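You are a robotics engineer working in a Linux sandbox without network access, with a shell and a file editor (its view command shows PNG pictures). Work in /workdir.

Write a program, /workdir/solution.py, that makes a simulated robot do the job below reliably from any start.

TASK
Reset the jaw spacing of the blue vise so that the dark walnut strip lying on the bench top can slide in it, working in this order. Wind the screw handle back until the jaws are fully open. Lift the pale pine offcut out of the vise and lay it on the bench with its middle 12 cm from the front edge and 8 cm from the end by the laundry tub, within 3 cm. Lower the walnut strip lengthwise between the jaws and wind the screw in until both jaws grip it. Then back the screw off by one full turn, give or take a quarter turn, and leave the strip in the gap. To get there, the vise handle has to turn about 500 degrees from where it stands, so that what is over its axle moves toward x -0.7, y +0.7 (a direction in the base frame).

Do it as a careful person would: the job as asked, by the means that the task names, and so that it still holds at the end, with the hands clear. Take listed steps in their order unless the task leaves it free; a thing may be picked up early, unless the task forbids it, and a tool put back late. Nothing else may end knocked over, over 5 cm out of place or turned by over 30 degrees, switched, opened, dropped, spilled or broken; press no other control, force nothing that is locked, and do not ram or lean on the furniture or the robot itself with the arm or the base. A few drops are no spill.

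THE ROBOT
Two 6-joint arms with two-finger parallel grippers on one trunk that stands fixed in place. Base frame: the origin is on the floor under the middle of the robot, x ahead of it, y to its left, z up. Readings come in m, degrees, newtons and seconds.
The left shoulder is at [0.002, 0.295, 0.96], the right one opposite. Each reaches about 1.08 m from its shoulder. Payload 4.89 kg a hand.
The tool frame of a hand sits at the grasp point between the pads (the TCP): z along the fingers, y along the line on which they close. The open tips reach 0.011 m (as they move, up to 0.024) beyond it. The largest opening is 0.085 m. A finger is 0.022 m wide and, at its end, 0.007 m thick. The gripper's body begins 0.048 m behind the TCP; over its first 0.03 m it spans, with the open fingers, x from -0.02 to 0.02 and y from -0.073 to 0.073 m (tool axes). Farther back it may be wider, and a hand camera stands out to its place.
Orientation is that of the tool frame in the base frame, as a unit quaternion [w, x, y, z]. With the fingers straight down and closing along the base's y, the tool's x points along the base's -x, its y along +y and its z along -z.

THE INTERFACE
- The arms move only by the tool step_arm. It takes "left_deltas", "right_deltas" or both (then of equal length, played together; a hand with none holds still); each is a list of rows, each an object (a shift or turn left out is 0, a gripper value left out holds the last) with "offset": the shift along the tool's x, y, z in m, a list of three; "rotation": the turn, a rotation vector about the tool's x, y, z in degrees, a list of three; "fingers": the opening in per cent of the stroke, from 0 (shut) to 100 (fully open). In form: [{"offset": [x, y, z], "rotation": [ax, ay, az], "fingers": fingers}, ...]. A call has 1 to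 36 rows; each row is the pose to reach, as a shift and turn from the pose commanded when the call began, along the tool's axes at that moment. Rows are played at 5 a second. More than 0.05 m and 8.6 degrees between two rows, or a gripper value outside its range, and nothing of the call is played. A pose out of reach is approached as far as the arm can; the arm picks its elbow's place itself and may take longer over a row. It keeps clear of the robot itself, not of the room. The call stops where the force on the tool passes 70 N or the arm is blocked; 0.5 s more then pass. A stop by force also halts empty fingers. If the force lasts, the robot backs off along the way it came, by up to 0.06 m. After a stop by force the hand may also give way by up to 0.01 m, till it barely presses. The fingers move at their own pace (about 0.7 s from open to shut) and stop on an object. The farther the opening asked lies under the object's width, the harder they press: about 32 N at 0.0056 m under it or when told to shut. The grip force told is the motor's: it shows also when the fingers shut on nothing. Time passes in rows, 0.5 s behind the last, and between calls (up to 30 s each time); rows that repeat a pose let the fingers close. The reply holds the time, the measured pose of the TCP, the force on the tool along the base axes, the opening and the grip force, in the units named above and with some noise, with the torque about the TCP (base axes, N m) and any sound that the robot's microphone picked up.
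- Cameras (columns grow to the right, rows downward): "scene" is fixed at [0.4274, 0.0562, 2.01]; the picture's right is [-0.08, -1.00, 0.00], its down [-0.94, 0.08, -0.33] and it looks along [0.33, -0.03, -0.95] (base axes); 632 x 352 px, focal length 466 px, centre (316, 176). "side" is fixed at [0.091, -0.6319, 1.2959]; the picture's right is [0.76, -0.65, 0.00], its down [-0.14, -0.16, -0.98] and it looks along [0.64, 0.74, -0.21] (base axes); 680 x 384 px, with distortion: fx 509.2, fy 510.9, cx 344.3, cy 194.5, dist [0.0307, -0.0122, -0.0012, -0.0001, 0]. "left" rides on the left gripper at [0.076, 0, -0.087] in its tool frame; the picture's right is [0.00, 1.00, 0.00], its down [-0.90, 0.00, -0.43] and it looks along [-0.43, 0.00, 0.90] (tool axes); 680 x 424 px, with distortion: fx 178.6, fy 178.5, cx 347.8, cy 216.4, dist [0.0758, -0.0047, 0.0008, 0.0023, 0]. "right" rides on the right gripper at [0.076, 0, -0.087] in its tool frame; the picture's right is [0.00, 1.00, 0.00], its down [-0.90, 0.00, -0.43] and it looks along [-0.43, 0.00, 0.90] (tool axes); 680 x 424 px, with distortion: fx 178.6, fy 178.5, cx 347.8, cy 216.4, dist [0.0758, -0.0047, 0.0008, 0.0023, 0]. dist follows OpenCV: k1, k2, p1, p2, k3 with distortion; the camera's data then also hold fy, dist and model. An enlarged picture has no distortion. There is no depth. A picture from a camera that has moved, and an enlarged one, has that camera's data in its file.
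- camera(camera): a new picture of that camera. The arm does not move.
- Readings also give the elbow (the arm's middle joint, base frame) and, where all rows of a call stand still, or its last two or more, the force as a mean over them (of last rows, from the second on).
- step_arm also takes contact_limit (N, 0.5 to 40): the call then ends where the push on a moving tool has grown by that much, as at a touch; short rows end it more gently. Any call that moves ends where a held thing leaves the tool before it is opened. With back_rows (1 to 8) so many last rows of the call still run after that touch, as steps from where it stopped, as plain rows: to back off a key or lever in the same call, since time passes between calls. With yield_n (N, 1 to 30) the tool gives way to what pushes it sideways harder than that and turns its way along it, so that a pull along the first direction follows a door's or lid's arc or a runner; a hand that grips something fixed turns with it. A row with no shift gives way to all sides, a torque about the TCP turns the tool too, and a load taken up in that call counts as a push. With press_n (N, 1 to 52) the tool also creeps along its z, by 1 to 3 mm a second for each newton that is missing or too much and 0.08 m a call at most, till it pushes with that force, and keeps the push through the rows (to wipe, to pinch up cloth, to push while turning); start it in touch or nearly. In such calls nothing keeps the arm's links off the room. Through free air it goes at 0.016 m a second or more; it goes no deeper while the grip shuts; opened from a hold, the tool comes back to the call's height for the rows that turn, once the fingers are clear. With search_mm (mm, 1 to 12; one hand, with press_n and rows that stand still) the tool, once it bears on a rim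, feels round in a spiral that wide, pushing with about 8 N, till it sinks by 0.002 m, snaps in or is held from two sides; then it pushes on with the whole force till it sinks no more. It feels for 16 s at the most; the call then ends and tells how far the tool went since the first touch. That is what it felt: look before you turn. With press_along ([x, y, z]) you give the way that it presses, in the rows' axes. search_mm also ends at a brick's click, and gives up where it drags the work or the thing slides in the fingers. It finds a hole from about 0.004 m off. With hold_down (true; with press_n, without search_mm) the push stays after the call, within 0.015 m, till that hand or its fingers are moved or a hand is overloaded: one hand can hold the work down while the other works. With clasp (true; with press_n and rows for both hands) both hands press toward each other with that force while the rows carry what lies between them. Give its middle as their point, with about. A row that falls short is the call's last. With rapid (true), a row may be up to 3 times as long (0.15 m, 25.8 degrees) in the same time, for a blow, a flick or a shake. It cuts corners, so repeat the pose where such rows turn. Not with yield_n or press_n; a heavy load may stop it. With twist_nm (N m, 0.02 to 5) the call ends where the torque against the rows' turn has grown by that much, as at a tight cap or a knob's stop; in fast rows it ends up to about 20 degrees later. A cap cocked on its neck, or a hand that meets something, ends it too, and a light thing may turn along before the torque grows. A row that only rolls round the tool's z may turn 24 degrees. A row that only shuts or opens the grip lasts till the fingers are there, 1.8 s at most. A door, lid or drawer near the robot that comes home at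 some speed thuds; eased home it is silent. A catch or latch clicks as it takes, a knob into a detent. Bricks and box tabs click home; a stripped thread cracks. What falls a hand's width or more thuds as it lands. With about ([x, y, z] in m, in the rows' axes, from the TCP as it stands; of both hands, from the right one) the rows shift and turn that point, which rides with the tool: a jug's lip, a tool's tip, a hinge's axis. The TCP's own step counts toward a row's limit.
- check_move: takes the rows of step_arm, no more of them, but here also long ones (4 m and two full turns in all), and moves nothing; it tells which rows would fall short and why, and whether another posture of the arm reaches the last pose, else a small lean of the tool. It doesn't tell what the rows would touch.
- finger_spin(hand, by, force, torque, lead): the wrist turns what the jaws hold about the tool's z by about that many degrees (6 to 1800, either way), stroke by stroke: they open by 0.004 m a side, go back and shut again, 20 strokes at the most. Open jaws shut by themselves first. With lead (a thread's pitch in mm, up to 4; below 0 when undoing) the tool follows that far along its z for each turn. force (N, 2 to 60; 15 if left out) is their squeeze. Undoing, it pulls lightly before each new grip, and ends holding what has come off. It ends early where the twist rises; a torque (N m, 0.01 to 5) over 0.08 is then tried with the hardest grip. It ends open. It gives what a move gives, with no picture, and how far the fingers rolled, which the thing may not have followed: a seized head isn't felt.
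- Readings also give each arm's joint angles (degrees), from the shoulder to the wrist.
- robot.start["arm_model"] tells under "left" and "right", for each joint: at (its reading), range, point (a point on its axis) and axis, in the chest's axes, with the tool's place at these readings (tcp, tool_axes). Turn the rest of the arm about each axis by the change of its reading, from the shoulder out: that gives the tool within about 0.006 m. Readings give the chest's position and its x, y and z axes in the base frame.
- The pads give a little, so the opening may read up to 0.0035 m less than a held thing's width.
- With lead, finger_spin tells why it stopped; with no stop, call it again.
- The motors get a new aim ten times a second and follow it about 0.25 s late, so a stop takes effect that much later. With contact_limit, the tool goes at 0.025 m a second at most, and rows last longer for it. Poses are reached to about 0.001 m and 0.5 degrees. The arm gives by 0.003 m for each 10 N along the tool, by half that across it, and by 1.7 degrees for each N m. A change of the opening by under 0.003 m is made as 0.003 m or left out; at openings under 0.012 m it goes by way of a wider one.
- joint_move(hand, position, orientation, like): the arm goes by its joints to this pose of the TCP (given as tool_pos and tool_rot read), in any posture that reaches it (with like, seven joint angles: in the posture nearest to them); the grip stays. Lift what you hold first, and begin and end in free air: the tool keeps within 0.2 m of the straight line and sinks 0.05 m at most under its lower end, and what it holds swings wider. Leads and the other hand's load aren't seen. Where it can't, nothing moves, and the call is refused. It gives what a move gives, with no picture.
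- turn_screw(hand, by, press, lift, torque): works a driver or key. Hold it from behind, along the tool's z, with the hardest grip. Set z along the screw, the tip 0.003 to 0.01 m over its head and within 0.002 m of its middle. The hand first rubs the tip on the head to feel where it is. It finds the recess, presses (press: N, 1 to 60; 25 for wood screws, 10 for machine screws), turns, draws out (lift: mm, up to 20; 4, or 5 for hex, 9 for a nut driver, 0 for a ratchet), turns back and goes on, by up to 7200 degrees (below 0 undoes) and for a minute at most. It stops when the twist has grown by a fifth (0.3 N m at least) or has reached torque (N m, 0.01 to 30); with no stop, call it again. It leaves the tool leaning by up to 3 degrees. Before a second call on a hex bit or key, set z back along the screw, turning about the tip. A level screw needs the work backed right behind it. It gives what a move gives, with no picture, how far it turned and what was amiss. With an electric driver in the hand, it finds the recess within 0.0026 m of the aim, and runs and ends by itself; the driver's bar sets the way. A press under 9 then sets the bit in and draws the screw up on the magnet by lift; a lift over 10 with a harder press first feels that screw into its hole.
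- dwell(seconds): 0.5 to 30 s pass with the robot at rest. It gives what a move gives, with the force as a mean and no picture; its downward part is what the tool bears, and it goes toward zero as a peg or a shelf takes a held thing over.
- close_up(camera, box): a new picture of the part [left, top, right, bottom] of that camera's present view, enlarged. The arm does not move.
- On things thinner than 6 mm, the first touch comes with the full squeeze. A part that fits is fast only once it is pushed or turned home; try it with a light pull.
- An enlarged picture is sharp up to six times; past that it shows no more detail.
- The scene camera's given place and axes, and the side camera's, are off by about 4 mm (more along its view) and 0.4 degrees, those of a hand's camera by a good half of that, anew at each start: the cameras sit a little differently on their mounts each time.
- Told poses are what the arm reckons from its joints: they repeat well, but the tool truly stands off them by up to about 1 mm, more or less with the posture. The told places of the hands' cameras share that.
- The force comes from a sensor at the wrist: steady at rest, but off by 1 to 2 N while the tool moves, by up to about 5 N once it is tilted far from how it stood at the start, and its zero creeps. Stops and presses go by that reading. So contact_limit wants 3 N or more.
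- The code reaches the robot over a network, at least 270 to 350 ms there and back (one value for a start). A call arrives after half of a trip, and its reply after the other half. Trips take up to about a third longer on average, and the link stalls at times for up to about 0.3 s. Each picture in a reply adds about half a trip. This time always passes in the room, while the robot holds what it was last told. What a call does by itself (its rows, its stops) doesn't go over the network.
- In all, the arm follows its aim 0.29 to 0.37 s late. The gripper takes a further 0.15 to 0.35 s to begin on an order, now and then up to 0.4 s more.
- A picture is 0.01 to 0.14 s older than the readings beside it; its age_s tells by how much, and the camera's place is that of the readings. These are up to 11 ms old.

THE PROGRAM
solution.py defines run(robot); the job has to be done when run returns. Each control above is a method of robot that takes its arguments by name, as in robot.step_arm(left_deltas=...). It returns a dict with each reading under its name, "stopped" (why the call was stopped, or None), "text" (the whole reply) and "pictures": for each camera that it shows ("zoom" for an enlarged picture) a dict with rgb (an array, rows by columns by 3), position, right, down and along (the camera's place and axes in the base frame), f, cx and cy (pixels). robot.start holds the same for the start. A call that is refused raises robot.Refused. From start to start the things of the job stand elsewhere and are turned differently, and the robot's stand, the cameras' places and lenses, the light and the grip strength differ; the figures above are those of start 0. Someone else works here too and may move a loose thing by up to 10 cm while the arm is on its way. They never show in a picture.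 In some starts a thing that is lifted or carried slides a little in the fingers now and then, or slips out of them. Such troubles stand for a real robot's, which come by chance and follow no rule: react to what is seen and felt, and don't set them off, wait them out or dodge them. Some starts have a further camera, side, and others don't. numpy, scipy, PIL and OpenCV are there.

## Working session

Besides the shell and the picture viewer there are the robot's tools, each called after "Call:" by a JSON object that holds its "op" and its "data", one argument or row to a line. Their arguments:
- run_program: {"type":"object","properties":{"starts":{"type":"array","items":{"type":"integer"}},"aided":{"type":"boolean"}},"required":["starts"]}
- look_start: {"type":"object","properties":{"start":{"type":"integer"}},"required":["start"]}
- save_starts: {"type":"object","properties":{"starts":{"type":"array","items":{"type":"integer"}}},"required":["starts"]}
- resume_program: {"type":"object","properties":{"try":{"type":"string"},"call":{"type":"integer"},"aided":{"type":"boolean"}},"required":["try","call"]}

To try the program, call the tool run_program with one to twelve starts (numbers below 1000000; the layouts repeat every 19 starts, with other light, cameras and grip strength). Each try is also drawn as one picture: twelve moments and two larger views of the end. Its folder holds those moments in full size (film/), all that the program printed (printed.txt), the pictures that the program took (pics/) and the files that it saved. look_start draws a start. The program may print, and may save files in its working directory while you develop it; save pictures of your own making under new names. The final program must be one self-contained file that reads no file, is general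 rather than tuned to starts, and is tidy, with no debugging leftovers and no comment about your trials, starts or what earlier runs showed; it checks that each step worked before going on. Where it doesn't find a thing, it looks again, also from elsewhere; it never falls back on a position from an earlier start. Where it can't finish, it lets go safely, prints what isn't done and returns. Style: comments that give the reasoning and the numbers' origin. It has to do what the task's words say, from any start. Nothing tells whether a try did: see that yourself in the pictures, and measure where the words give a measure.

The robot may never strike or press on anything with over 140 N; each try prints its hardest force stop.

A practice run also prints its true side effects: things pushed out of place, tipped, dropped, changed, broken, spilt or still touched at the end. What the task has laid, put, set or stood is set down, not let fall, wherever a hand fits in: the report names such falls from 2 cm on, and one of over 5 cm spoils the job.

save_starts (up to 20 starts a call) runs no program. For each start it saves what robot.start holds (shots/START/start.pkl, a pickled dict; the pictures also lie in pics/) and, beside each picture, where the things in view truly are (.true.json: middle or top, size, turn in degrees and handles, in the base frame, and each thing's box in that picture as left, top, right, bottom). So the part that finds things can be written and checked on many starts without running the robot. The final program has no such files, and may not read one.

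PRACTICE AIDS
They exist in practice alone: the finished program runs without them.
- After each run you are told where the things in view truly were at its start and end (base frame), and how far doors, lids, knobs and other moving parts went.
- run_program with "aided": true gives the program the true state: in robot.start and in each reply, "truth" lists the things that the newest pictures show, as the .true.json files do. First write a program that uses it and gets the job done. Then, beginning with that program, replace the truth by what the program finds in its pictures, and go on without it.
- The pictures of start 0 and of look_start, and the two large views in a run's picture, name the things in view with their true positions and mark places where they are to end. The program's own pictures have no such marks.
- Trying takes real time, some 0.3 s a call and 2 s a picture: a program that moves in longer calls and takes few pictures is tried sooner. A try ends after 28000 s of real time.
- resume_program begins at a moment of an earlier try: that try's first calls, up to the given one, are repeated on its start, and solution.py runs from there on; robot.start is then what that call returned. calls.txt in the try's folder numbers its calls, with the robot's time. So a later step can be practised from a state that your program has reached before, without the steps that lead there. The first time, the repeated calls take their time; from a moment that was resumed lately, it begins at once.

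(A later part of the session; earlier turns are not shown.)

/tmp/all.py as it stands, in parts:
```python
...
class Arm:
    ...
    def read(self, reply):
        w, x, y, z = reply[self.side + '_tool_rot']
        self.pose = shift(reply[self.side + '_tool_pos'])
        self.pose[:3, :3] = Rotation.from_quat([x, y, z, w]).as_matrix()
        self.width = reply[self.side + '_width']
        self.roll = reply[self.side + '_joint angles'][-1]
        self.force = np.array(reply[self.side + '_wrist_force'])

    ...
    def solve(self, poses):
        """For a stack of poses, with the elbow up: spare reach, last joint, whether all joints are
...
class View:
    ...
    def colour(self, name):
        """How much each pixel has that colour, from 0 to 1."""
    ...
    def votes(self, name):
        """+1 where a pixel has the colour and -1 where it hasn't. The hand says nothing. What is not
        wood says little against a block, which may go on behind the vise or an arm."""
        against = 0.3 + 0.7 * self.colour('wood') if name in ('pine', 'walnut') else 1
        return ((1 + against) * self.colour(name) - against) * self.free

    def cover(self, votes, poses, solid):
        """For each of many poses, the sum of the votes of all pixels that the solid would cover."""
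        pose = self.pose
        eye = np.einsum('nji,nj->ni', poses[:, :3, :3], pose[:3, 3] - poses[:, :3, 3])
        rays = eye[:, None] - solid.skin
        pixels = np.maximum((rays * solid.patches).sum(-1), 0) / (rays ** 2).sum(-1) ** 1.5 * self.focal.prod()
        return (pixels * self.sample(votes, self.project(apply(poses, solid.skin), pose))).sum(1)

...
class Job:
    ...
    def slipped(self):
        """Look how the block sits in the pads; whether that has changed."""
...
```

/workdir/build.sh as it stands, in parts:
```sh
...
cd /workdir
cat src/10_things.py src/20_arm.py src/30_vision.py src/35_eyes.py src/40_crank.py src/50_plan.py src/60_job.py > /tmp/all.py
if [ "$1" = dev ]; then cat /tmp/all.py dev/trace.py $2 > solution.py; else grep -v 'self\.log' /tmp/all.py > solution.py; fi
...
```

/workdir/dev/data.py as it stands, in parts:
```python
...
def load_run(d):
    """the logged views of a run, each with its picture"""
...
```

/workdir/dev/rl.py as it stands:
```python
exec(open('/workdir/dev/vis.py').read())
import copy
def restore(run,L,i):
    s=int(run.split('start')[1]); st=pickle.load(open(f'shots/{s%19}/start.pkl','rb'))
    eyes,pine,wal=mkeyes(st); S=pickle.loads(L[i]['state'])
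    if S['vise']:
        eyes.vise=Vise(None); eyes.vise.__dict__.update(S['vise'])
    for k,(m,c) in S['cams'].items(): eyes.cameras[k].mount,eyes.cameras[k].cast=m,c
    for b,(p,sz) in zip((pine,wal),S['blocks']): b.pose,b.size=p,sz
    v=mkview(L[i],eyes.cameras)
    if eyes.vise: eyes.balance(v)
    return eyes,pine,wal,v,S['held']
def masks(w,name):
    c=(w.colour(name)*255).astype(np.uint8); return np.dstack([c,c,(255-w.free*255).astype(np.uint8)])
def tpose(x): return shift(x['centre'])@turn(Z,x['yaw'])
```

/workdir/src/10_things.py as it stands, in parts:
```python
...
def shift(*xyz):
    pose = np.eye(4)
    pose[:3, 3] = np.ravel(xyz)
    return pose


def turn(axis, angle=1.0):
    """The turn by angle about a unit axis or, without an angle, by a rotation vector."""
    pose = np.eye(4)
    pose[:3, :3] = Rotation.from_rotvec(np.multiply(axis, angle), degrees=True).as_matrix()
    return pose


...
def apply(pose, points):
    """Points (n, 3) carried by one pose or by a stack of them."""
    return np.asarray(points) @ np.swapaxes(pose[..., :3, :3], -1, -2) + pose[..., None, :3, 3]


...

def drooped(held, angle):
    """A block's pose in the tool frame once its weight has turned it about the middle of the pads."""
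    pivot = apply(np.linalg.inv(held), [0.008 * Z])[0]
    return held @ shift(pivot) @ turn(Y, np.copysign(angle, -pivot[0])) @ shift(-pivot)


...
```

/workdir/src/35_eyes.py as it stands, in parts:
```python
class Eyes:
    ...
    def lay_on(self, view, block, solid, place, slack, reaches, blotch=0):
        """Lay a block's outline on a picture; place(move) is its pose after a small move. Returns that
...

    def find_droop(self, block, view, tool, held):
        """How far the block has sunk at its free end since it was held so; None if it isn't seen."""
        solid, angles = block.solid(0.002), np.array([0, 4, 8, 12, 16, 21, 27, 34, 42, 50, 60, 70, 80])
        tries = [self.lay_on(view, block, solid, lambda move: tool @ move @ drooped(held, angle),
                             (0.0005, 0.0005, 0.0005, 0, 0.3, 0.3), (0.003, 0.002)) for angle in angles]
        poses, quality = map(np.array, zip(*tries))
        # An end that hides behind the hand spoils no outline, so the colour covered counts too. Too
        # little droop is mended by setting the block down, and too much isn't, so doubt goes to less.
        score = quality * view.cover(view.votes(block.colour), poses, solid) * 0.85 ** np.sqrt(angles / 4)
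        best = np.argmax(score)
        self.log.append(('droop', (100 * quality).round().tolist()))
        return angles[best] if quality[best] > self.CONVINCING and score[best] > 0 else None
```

View /workdir/dev/a.png

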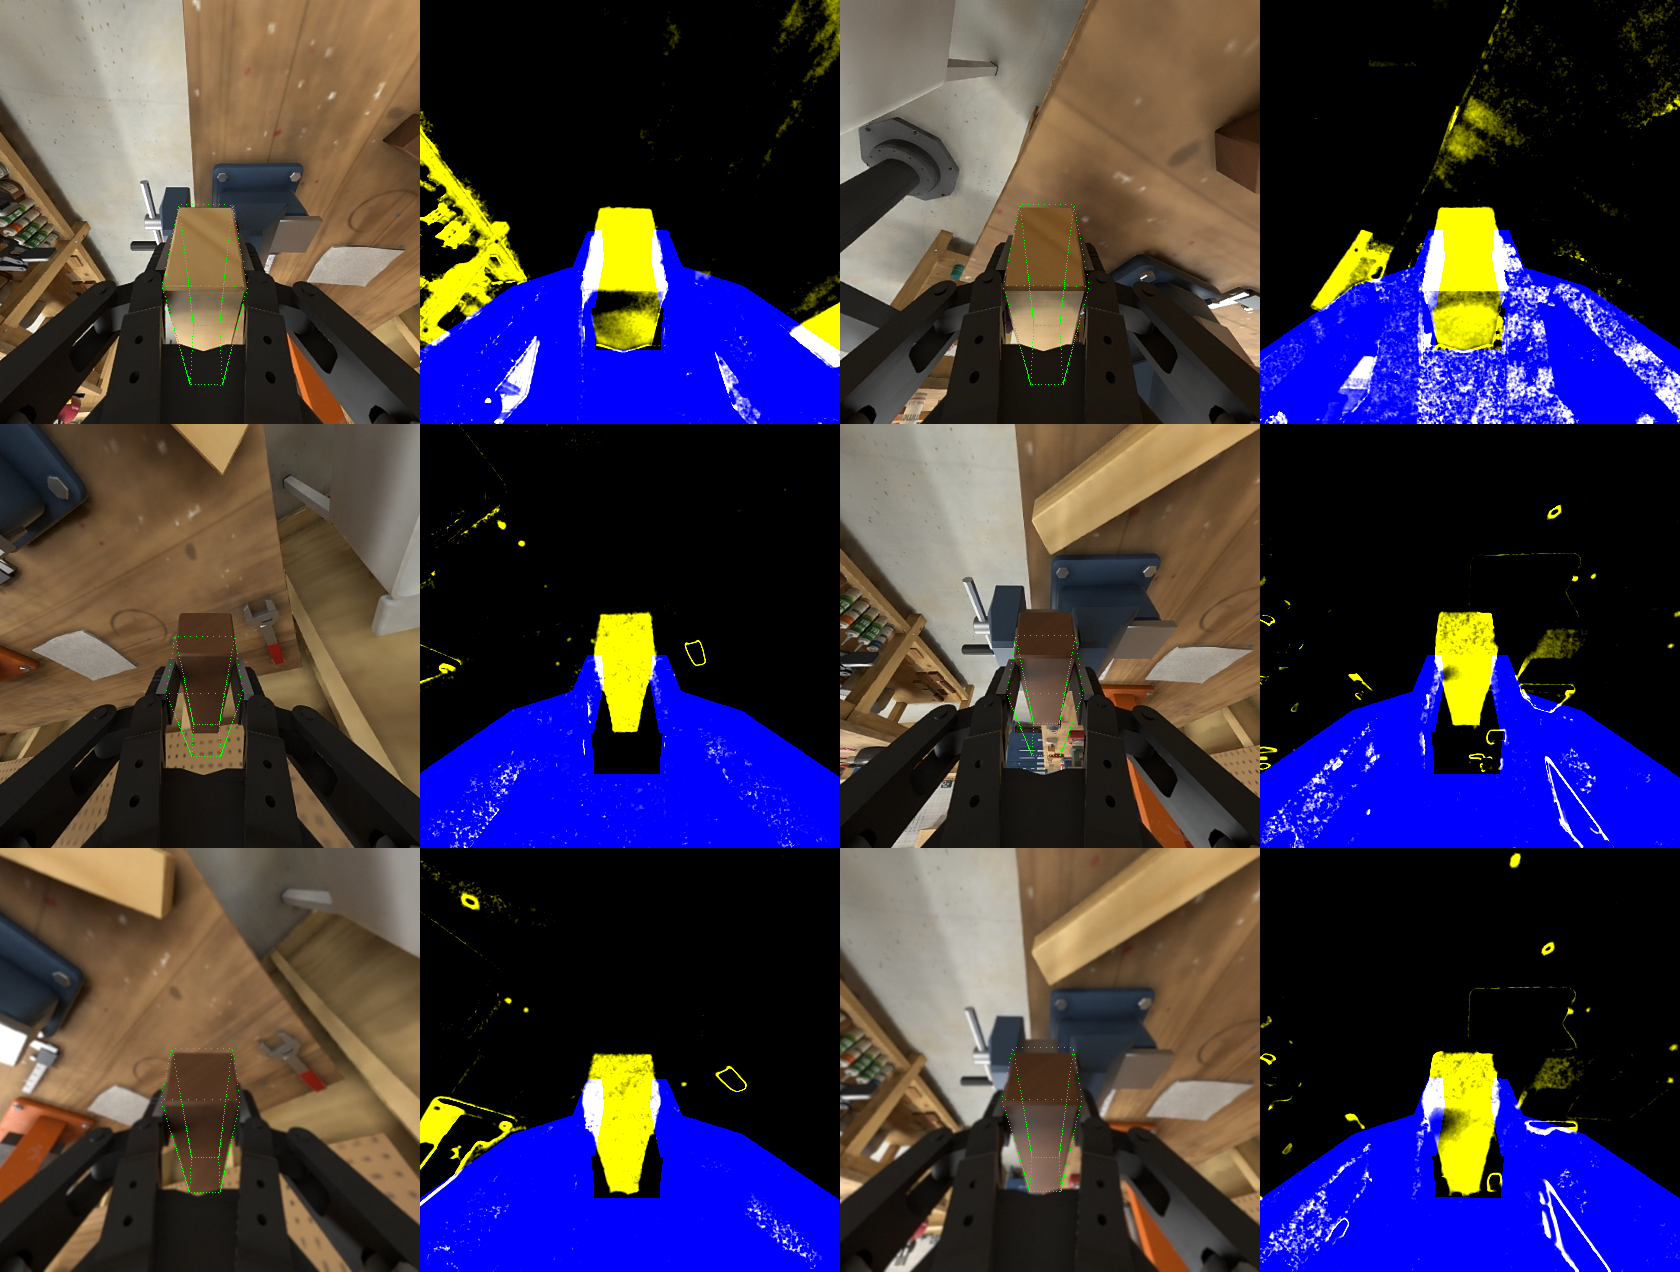

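```bash
cd /workdir; python - <<'E'
def sub(p,a,b):
    s=open(p).read(); assert s.count(a)==1,(p,a,s.count(a)); open(p,'w').write(s.replace(a,b))
sub('src/10_things.py','''def drooped(held, angle):
    """A block's pose in the tool frame once its weight has turned it about the middle of the pads."""
    pivot = apply(np.linalg.inv(held), [0.008 * Z])[0]
    return held @ shift(pivot) @ turn(Y, np.copysign(angle, -pivot[0])) @ shift(-pivot)
''','''def slipped(held, slide, droop):
    """A block's pose in the tool frame once its weight has drawn it down between the pads, and has
    turned it about the middle of what they still hold."""
    pivot = apply(np.linalg.inv(held), [0.008 * Z])[0] + slide / 2 * Z
    return held @ shift(pivot - slide * Z) @ turn(Y, np.copysign(droop, -pivot[0])) @ shift(-pivot)
''')
s=open('src/35_eyes.py').read()
s=s[:s.index('    def find_droop(')]+'''    def find_slip(self, block, view, tool, held):
        """The slide and the droop of the block since it was held so; None if it can't be made out."""
        solid = block.solid(0.002)
        slips = np.array(list(itertools.product(np.arange(0, 0.045, 0.006), (0, 5, 10, 16, 24, 33, 44, 56, 70))))
        poses = np.array([tool @ slipped(held, *slip) for slip in slips])
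        # Setting the block down mends too little droop but not too much, so doubt goes to less.
        likely = 0.85 ** (np.sqrt(slips[:, 0] / 0.02) + np.sqrt(slips[:, 1] / 4))
        # An end that hides behind the hand spoils no outline, so the colour covered counts too.
        covered = view.cover(view.votes(block.colour), poses, solid)
        quality = np.zeros(len(slips))
        for i in np.flatnonzero(covered > 0.7 * covered.max()):
            quality[i] = self.lay_on(view, block, solid, lambda move: poses[i] @ move,
                                     (0.002, 0.001, 0.002, 0, 0.5, 0.3), (0.004, 0.002))[1]
        best = np.argmax(likely * covered * quality)
        self.log.append(('slip', round(quality[0], 2), round(quality[best], 2), int((quality > 0).sum())))
        return slips[best] if quality[best] > self.CONVINCING else None
'''
open('src/35_eyes.py','w').write(s)
E
cat > dev/t17.py <<'E'
exec(open('/workdir/dev/rl.py').read())
for run in sys.argv[1:]:
    L=load_run(run); prev=None; n=0
    for i,v in enumerate(L):
        if v['camera']!='left' or not .03<v['widths'][0]<.045: prev=None; n=0; continue
        n+=1
        if n>2: continue
        eyes,pine,wal,w,held=restore(run,L,i); tool=v['poses'][0]
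        for b in (pine,wal):
            x=v['T'].get(b.colour+' offcut')
            if x and abs(np.linalg.solve(tool,shift(x['centre']))[1,3])<.004 and np.linalg.norm(tool[:3,3]-x['centre'])<.11:
                if prev is None: prev=held
                c=np.linalg.solve(tool,shift(x['centre']))[:3,3]; o=(c-prev[:3,3])@prev[:3,:3]
                t=time.time(); out=[]
                for s,d in ((0,0),(.01,0),(.021,0),(0,13),(0,30),(.015,20)):
                    p=prev
                    for _ in range(6): p=p@np.linalg.solve(slipped(p,s,d),prev)
                    eyes.log=[]; r=eyes.find_slip(b,w,tool,p); out.append(('%2.0f,%2.0f'%(r[0]*1e3,r[1]) if r is not None else ' None')+'(%2.0f)'%(100*eyes.log[0][2]))
                print(run[5:].ljust(11),i,b.colour[:4],'A' if (tool[:3,0]@Z)>0 else 'B','dz %3.0f'%(-o[2]*1e3),'|',*out,'%.1fs'%((time.time()-t)/6),flush=True)
E
(timeout 570 python dev/t17.py runs/022* runs/019_start0 > /tmp/a1.txt 2>&1 &); timeout 570 python dev/t17.py runs/020* runs/019_start3 > /tmp/a2.txt 2>&1; sleep 5; echo "truth: 0,0  10,0  21,0  0,13  0,30  15,20"; cat /tmp/a1.txt /tmp/a2.txt
```

```text
truth: 0,0  10,0  21,0  0,13  0,30  15,20
022_start10 11 pine B dz  -2 |  0, 0(77)  6, 0(80) 18, 0(80)  0, 0(76)  0,16(75) 12, 5(75) 5.0s
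022_start10 12 pine B dz  -2 |  0, 0(73)  6, 0(73) 18, 5(85)  0, 0(79)  0,16(78) 12, 0(73) 3.0s
022_start10 17 waln B dz  25 | 24, 0(89) 36, 0(92) 42, 5(71) 24,16(75) 24,33(81) 42,24(70) 1.0s
022_start10 18 waln B dz  29 | 24, 5(90) 30, 5(85) 42, 5(89) 24,16(92) 30,33(93) 42,24(93) 1.3s
022_start11 11 pine B dz  -2 |  0, 0(73)  6, 0(76) 18, 0(75)  0, 0(72)  0,16(72) 18, 0(66) 5.2s
022_start11 12 pine B dz  -1 |  0, 0(73)  6, 0(71) 18, 0(71)  0, 0(84)  0,16(87) 12, 0(67) 3.8s
022_start11 17 waln A dz  -1 |  0, 0(97)  0, 0(96) 18, 0(97)  0,10(90)  0,33(92) 12,24(95) 2.1s
022_start11 18 waln A dz  -2 |  6, 0(97)  0, 0(86) 24, 0(90)  0,16(96)  0,33(96) 24,16(94) 2.3s
022_start12 11 pine A dz  -2 |  0, 0(91)  6, 0(91) 18, 0(95)  0,10(83)  0,33(89) 18,16(78) 3.3s
022_start12 12 pine A dz   0 |  0, 0(93) 12, 0(93) 18, 0(91)  0,16(84)  0,33(84) 12,24(84) 2.6s
022_start12 17 waln B dz  -2 |  0, 0(76)  6, 0(63) 18, 0(71)  0,16(69)  0,33(69) 12,24(68) 1.6s
022_start12 18 waln B dz  -2 |  0, 0(84)  6, 0(82) 18, 0(82)  0,10(83) 12, 0(56)  None(48) 1.8s
022_start13 11 pine A dz  -0 |  0, 0(83)  6, 0(86) 24, 0(91)  0,16(87)  0,33(87) 18,16(86) 4.0s
022_start13 12 pine A dz  -0 |  0, 0(92)  6, 0(90) 18, 0(90)  0,16(86)  0,33(86) 12,24(80) 2.8s
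022_start13 17 waln A dz  -1 |  0, 0(89)  6, 0(89) 18, 0(89) 12,10(90)  0,33(76) 24,16(80) 1.6s
022_start13 18 waln A dz  -1 |  0, 0(89) 12, 0(89) 24, 0(90) 12,10(97)  0,33(77) 24,16(85) 2.1s
022_start15 11 pine B dz   1 |  0, 0(79)  6, 0(79) 18, 0(79)  0, 0(63)  0,33(77) 12, 0(61) 5.0s
022_start15 12 pine B dz   1 |  0, 0(70) 12, 0(69) 18, 0(68)  0, 0(68)  0,10(73) 12, 0(76) 2.4s
022_start15 19 waln A dz   1 |  0, 0(97)  6, 0(96) 24, 0(98) 12,10(96)  0,33(83) 30,16(97) 1.5s
022_start15 20 waln A dz   1 |  0, 0(84) 12, 0(89) 18, 0(84) 12,10(94) 12,24(78) 30,16(89) 2.0s
022_start7  11 pine A dz  -2 |  0, 0(93)  6, 0(94) 18, 0(92)  6,10(91)  0,33(74) 18,16(83) 3.7s
022_start7  12 pine A dz  -1 |  0, 0(94)  6, 0(94) 18, 0(94)  0,10(77)  0,33(75) 18,16(72) 3.0s
022_start7  17 waln A dz  -1 |  0, 0(86)  0, 0(88) 12, 0(89)  6,10(88)  0,33(86) 12,24(86) 1.9s
022_start7  18 waln A dz  -2 |  0, 0(84)  0, 0(92) 12, 0(90)  0,10(83)  0,33(84) 12,24(88) 2.9s
019_start0  11 pine B dz  -1 |  0, 0(70)  6, 0(69) 18, 0(70)  0,16(76)  0,33(76) 12,24(74) 5.5s
019_start0  12 pine B dz  -1 |  0, 0(72) 12, 0(72) 12, 0(73)  0, 0(58)  0,33(70) 30, 0(56) 3.7s
019_start0  20 waln B dz  -0 |  0, 0(94)  6, 0(93) 18, 0(96)  0,16(66)  0,33(66) 18,16(71) 1.2s
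020_start14 11 pine A dz  -0 |  0, 0(90) 12, 0(89) 24, 0(92)  0,10(91)  0,33(75) 18,16(87) 3.7s
020_start14 12 pine A dz  -1 |  0, 0(97)  0, 0(94) 18, 0(97)  0,10(89)  0,33(88) 18,16(84) 3.1s
020_start14 18 waln B dz  -0 |  0, 0(74) 12, 0(74) 18, 0(69)  None(47)  6,24(52) 18,16(56) 1.4s
020_start14 19 waln B dz  -1 |  0, 0(72) 12, 0(70) 18, 0(62)  0,10(52)  6,24(55) 18,16(53) 1.1s
020_start5  11 pine B dz  -1 |  0, 0(79)  6, 0(77) 18, 0(77)  0,16(79)  0,33(79) 12,24(76) 5.1s
020_start5  12 pine B dz  -2 |  0, 0(73)  6, 0(70) 18, 0(70)  6, 0(73)  6,16(69) 24, 0(59) 3.3s
020_start5  21 waln B dz  -1 |  0, 0(83)  6, 0(89) 18, 0(79)  0,16(87)  0,33(87) 18,33(88) 0.6s
020_start5  22 waln B dz  -2 |  0, 0(86) 12, 0(86) 24, 0(86)  0,16(87)  0,33(87) 18,24(87) 0.9s
020_start6  11 pine A dz  -1 |  0, 0(79)  0, 0(94) 18, 0(93)  0,10(89)  0,33(89) 18,16(87) 3.2s
020_start6  12 pine A dz  -1 |  0, 0(92)  0, 0(92) 18, 0(92)  0,10(84)  0,33(84) 12,24(85) 3.2s
020_start6  18 waln B dz  -1 |  0, 0(94)  6, 0(94) 18, 0(94)  0,10(92)  0,33(94) 12,24(94) 1.8s
020_start6  19 waln B dz  -0 |  0, 0(87) 12, 0(87) 18, 0(87)  0,10(87)  0,33(87)  6, 0(64) 1.8s
020_start7  11 pine B dz  -1 |  0, 0(80)  6, 0(80) 18, 0(80)  0, 0(76)  0,16(76) 18, 0(66) 4.6s
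020_start7  12 pine B dz  -2 |  0, 5(79) 12, 0(69) 24, 0(69)  0, 0(80)  0,16(78) 24, 0(75) 4.0s
020_start7  22 waln A dz  -0 |  0, 0(89)  0, 0(85) 18, 0(86)  6,10(76)  0,33(72) 12,24(80) 2.2s
020_start7  23 waln A dz  -2 |  0, 0(86)  6, 0(85) 18, 0(85)  0,10(86)  0,33(84) 12,24(91) 1.6s
020_start8  11 pine A dz  -0 |  0, 0(92)  6, 0(92) 18, 0(92)  0,10(82)  0,33(70) 18,16(78) 3.1s
020_start8  12 pine A dz  -0 |  0, 0(88)  0, 0(90) 12, 0(90)  0,10(84)  0,33(69) 18,16(82) 2.9s
020_start8  18 waln A dz  -1 |  0, 0(94)  0, 0(94) 12, 0(96)  0,10(87)  0,33(77) 18,16(91) 2.3s
020_start8  19 waln A dz  -1 |  0, 0(78) 12, 0(83) 24, 0(82)  0,16(87)  0,33(87) 18,16(85) 1.9s
020_start9  11 pine A dz  -1 |  0, 0(96)  6, 0(96) 18, 0(96)  0,10(83)  0,33(77) 18,16(86) 2.9s
020_start9  12 pine A dz   7 |  0, 5(94)  6, 5(92) 18, 5(94)  0,16(94)  0,33(94) 12,24(94) 3.7s
020_start9  20 waln A dz  -1 |  0, 0(86)  6, 0(86) 18, 0(87)  0,16(78)  0,33(78) 12,24(78) 2.1s
020_start9  21 waln A dz  -1 |  0, 0(88)  6, 0(87) 24, 0(91)  0,16(80)  0,33(80)  6,24(76) 2.2s
019_start3  11 pine B dz  -2 |  0, 0(74)  6, 0(75) 18, 0(74)  0,10(77)  0,33(74) 12,16(75) 4.7s
019_start3  12 pine B dz   4 |  0, 0(85)  6, 0(87) 18, 0(87)  0,16(87)  0,33(87) 18,24(82) 4.4s
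019_start3  20 waln A dz  -0 |  0, 0(89) 12, 0(89) 24, 0(88)  0,16(85)  0,33(85) 12,24(83) 1.9s
019_start3  21 waln A dz  -1 |  0, 0(95)  6, 0(96) 18, 0(94)  0,10(77)  0,33(80) 12,24(83) 2.2s
```

```bash
cd /workdir; ls; wc -l src/*; cat build.sh; cat src/10_things.py
```

```text
build.sh
dev
pics
runs
shots
solution.py
src
start0
  258 src/10_things.py
  201 src/20_arm.py
  223 src/30_vision.py
  234 src/35_eyes.py
  105 src/40_crank.py
  225 src/50_plan.py
  393 src/60_job.py
 1639 total
#!/bin/sh
# build.sh dev -> with tracing;  build.sh -> the clean program
cd /workdir
cat src/10_things.py src/20_arm.py src/30_vision.py src/35_eyes.py src/40_crank.py src/50_plan.py src/60_job.py > /tmp/all.py
if [ "$1" = dev ]; then cat /tmp/all.py dev/trace.py $2 > solution.py; else grep -v 'self\.log' /tmp/all.py > solution.py; fi
python -c "import ast;ast.parse(open('solution.py').read())" && wc -l solution.py
"""Reset the blue vise so that the walnut strip can slide in it.

The right hand works the crank, the left hand moves the wood. Lengths are in m, angles in degrees,
and a pose is a 4 x 4 matrix in the base frame unless its name says otherwise.
"""
import itertools

import cv2
import numpy as np
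from scipy.spatial import ConvexHull
from scipy.spatial.transform import Rotation

X, Y, Z = np.eye(3)


class Trouble(Exception):
    """A step can't be done; the text says why."""


class Dropped(Exception):
    """The wood has slipped out of the hand."""


# ---------------------------------------------------------------- geometry

def unit(v):
    v = np.asarray(v, float)
    return v / np.linalg.norm(v, axis=-1, keepdims=True)


def wrap(angle):
    return (angle + 180) % 360 - 180


def shift(*xyz):
    pose = np.eye(4)
    pose[:3, 3] = np.ravel(xyz)
    return pose


def turn(axis, angle=1.0):
    """The turn by angle about a unit axis or, without an angle, by a rotation vector."""
    pose = np.eye(4)
    pose[:3, :3] = Rotation.from_rotvec(np.multiply(axis, angle), degrees=True).as_matrix()
    return pose


def moves(rows):
    """A stack of poses from rows of a shift and a rotation vector."""
    rows = np.asarray(rows, float)
    poses = np.tile(np.eye(4), (len(rows), 1, 1))
    poses[:, :3, 3] = rows[:, :3]
    poses[:, :3, :3] = Rotation.from_rotvec(rows[:, 3:], degrees=True).as_matrix()
    return poses


def apply(pose, points):
    """Points (n, 3) carried by one pose or by a stack of them."""
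    return np.asarray(points) @ np.swapaxes(pose[..., :3, :3], -1, -2) + pose[..., None, :3, 3]


def between(a, b):
    """The shift and the rotation vector that lead from pose a to pose b, in a's axes."""
    step = np.linalg.solve(a, b)
    return step[:3, 3], Rotation.from_matrix(step[:3, :3]).as_rotvec(degrees=True)


def heading(pose):
    return np.degrees(np.arctan2(pose[1, 0], pose[0, 0]))


def leaning(lean, camera_ahead):
    """Fingers that close along y and point down, leaning toward +x.

    The hand camera stands out on the tool's +x side: ahead of and above the fingers, or else
    behind and beneath them.
    """
    return turn(Y, 180 - lean) @ turn(Z, 180 * camera_ahead)


def squared(pose, tool):
    """A block's pose once the pads have centred it and turned its sides flat against them."""
    held = np.linalg.solve(tool, pose)
    along, across = unit(held[:3, 0] * [1, 0, 1]), np.sign(held[1, 1]) * Y
    held[:3] = np.transpose([along, across, np.cross(along, across), held[:3, 3] * [1, 0, 1]])
    return tool @ held


def slipped(held, slide, droop):
    """A block's pose in the tool frame once its weight has drawn it down between the pads, and has
    turned it about the middle of what they still hold."""
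    pivot = apply(np.linalg.inv(held), [0.008 * Z])[0] + slide / 2 * Z
    return held @ shift(pivot - slide * Z) @ turn(Y, np.copysign(droop, -pivot[0])) @ shift(-pivot)


def box_distance(points, pose, half):
    beyond = np.abs((points - pose[:3, 3]) @ pose[:3, :3]) - half
    return np.linalg.norm(np.maximum(beyond, 0), axis=-1) + np.minimum(beyond.max(axis=-1), 0)


# ---------------------------------------------------------------- the things

class Solid:
    """A convex body of one colour: its planes, points along its edges, and patches of its skin."""

    def __init__(self, colour, corners, grain=0.01):
        self.colour = colour
        corners = np.array(corners, float)
        hull = ConvexHull(corners)
        self.planes = np.unique(hull.equations.round(7), axis=0)
        edge, tangent, skin, patches = [], [], [], []
        for i, (face, neighbours) in enumerate(zip(hull.simplices, hull.neighbors)):
            normal = hull.equations[i, :3]
            for k, other in enumerate(neighbours):
                if other > i and normal @ hull.equations[other, :3] < 0.9995:
                    a, b = corners[np.delete(face, k)]
                    count = int(np.linalg.norm(b - a) / 0.004) + 1
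                    edge += [a + (b - a) * (j + 0.5) / count for j in range(count)]
                    tangent += [unit(b - a)] * count
            a, b, c = corners[face]
            area = np.linalg.norm(np.cross(b - a, c - a)) / 2
            count = max(round(area / grain ** 2), 1)
            for j in range(count):      # golden-ratio steps spread the patches evenly
                r, s = np.sqrt((j + 0.5) / count), (0.5 + 0.618 * j) % 1
                skin.append(a + r * (b - a) + r * s * (c - b))
                patches.append(normal * area / count)
        self.edge, self.tangent, self.skin, self.patches = map(np.array, (edge, tangent, skin, patches))


def cuboid(xs, ys, zs):
    return list(itertools.product(xs, ys, zs))


def mirrored(*corners):
    return [(side * x, y, z) for x, y, z in corners for side in (-1, 1)]


def rod(radius, a, b):
    axis = unit(np.subtract(b, a))
    return [end + turn(axis, angle)[:3, :3] @ (radius * Z) for end in (a, b) for angle in range(0, 360, 30)]


class Block:
    """A piece of wood. Its frame has x along its length and z toward its upper face."""

    def __init__(self, name, colour, size):
        self.name, self.colour, self.size, self.pose = name, colour, np.array(size), None
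        self.missed = []        # the tool poses of grips that failed

    def box(self):
        return self.pose, self.size / 2

    def solid(self, grain=0.008):
        return Solid(self.colour, cuboid(*[(-half, half) for half in self.size / 2]), grain)

    def settle(self, pose):
        """Take a pose that was seen, relabelling the faces if the block has rolled over."""
        quarters = int(np.argmax([(pose @ turn(X, 90 * k))[2, 2] for k in range(4)]))
        pose = pose @ turn(X, 90 * quarters)
        if quarters % 2:
            self.size = self.size[[0, 2, 1]]
        if self.pose is not None and pose[:3, 0] @ self.pose[:3, 0] < 0:
            pose = pose @ turn(Z, 180)
        self.pose = pose

    def outline(self):
        """Points 2 cm apart on the four long edges, in the block's frame."""
        return np.array(list(itertools.product(np.linspace(-1, 1, 11), (-1, 1), (-1, 1)))) * self.size / 2


class Vise:
    """The vise and its bench. Sizes were triangulated from hand camera pictures.

    The frame sits where the screw's axis meets the fixed jaw's face: x runs along the jaws, to the
    right for someone facing the handle, and y along the screw, into the bench. angle is the knob's
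    direction from +x toward +z; the jaws open as it grows.
    """
    PITCH = 0.006           # the jaw's travel in one turn
    CRANK = 0.060           # from the screw's axis to the knob's
    KNOB_END = 0.120        # from the sliding jaw's face out to the knob's free end
    BENCH = -0.070          # heights over the screw: the bench top,
    FLOOR = 0.030           # the steel slide that work rests on,
    TOP = 0.080             # and the jaws' top
    SLIDE = 0.024           # half the slide's width

    # Bare steel mirrors the room, so it has no colour to go by; it only hides what is behind it.
    FOOT = Solid('blue', mirrored(*[(x, y, z) for z in (BENCH, -0.054)
                                    for x, y in ((0.067, -0.018), (0.0715, -0.013), (0.0715, 0.126), (0.067, 0.13))]))
    FIXED_JAW = Solid('blue', mirrored((0.05, 0.007, TOP), (0.05, 0.037, TOP), (0.055, 0.007, 0.076),
                                       (0.055, 0.04, 0.076), (0.055, 0.007, 0.02), (0.055, 0.086, 0.02)))
    SLIDING_JAW = Solid('blue', mirrored((0.05, -0.007, TOP), (0.05, -0.0295, TOP), (0.055, -0.007, 0.076),
                                         (0.055, -0.0305, 0.076), (0.055, -0.042, 0.035), (0.055, -0.042, -0.02),
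                                         (0.055, -0.007, -0.02), (0.05, -0.042, -0.026), (0.05, -0.007, -0.026)))
    KNOB = Solid('black', rod(0.0087, (CRANK, -0.071, 0), (CRANK, -KNOB_END, 0)), 0.004)
    FIXED = [FOOT, FIXED_JAW,
             Solid('blue', mirrored((0.038, -0.003, -0.055), (0.038, 0.1, -0.055),
                                    (0.038, -0.003, 0.028), (0.038, 0.125, 0.028))),       # body
             Solid(None, cuboid((-0.057, 0.057), (0, 0.007), (0.058, TOP))),               # jaw plate
             Solid(None, cuboid((-0.035, 0.035), (0.074, 0.131), (0.027, 0.035)))]         # anvil
    SLIDING = [SLIDING_JAW,
               Solid(None, cuboid((-0.057, 0.057), (-0.007, 0), (0.058, TOP))),            # jaw plate
               Solid(None, cuboid((-SLIDE, SLIDE), (-0.007, 0.06), (-0.012, FLOOR)))]      # slide
    TURNING = [KNOB,
               Solid(None, rod(0.0137, (0, -0.04, 0), (0, -0.079, 0))),                    # hub
               Solid(None, rod(0.0055, (-0.075, -0.066, 0), (0.075, -0.066, 0)))]          # bar

    def __init__(self, frame):
        self.frame, self.gap, self.angle = frame, 0.043, 0.0
        self.front, self.end = -0.06, -0.5      # the bench's edges; generous until they are seen
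        self.clutter = []                       # boxes round the tools that lie on the bench

    def turned_to(self, angle):
        self.gap += (angle - self.angle) / 360 * self.PITCH
        self.angle = angle

    def local(self, pose):
        return np.linalg.solve(self.frame, pose)

    def seats(self, block):
        """Whether the block lies level between the jaws, with its middle well over the slide."""
        local = self.local(block.pose)
        x, y, z = local[:3, 3]
        return (abs(x) < self.SLIDE - 0.004 and -self.gap < y < 0 and abs(local[0, 0]) > 0.99
                and abs(z - self.FLOOR - block.size[2] / 2) < 0.006)

    def parts(self, change=np.zeros(6)):
        """The solids with their poses, after a change of x, y, z, heading, gap and angle."""
        frame = self.frame @ shift(change[:3]) @ turn(Z, change[3])
        jaw = frame @ shift(0, -self.gap - change[4], 0)
        handle = jaw @ turn(Y, -self.angle - change[5])
        return [(pose, solid) for pose, solids in ((frame, self.FIXED), (jaw, self.SLIDING), (handle, self.TURNING))
                for solid in solids]

    def correct(self, change):
        self.frame = self.frame @ shift(change[:3]) @ turn(Z, change[3])
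        self.gap, self.angle = self.gap + change[4], self.angle + change[5]

    def bench_points(self, xs, ys):
        """A grid of points on the bench top, with one row for each y."""
        return apply(self.frame, np.stack(np.meshgrid(xs, ys, self.BENCH), -1)[:, :, 0])

    def boxes(self):
        """What hands and wood have to stay clear of, as (pose, half size)."""
        gap, bench = self.gap, self.BENCH
        spans = [
            ((self.end, 2.0), (self.front, 0.7), (-1.0, bench)),            # bench
            ((-1.0, 2.0), (self.front + 0.6, 1.0), (-1.0, 1.0)),            # wall
            ((-0.2, 2.0), (self.front + 0.42, 1.0), (bench + 0.4, 1.0)),    # what hangs on it
            ((-0.08, 0.08), (-0.025, 0.135), (bench, bench + 0.025)),       # foot
            ((-0.056, 0.056), (0.0, 0.14), (bench, 0.035)),                 # body and anvil
            ((-0.056, 0.056), (0.0, 0.07), (0.0, 0.06)),                    # the fixed jaw's back
            ((-0.056, 0.056), (0.0, 0.04), (0.0, self.TOP)),                # fixed jaw
            ((-0.056, 0.056), (-gap - 0.05, -gap), (-0.022, self.TOP)),     # sliding jaw
            ((-0.025, 0.025), (-gap, 0.0), (-0.01, self.FLOOR)),            # slide
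            ((-0.078, 0.078), (-gap - self.KNOB_END - 0.004, -gap - 0.05), (-0.078, 0.078)),    # handle's sweep
        ]
        return [(self.frame @ shift(np.mean(s, axis=1)), np.ptp(s, axis=1) / 2) for s in spans]
```

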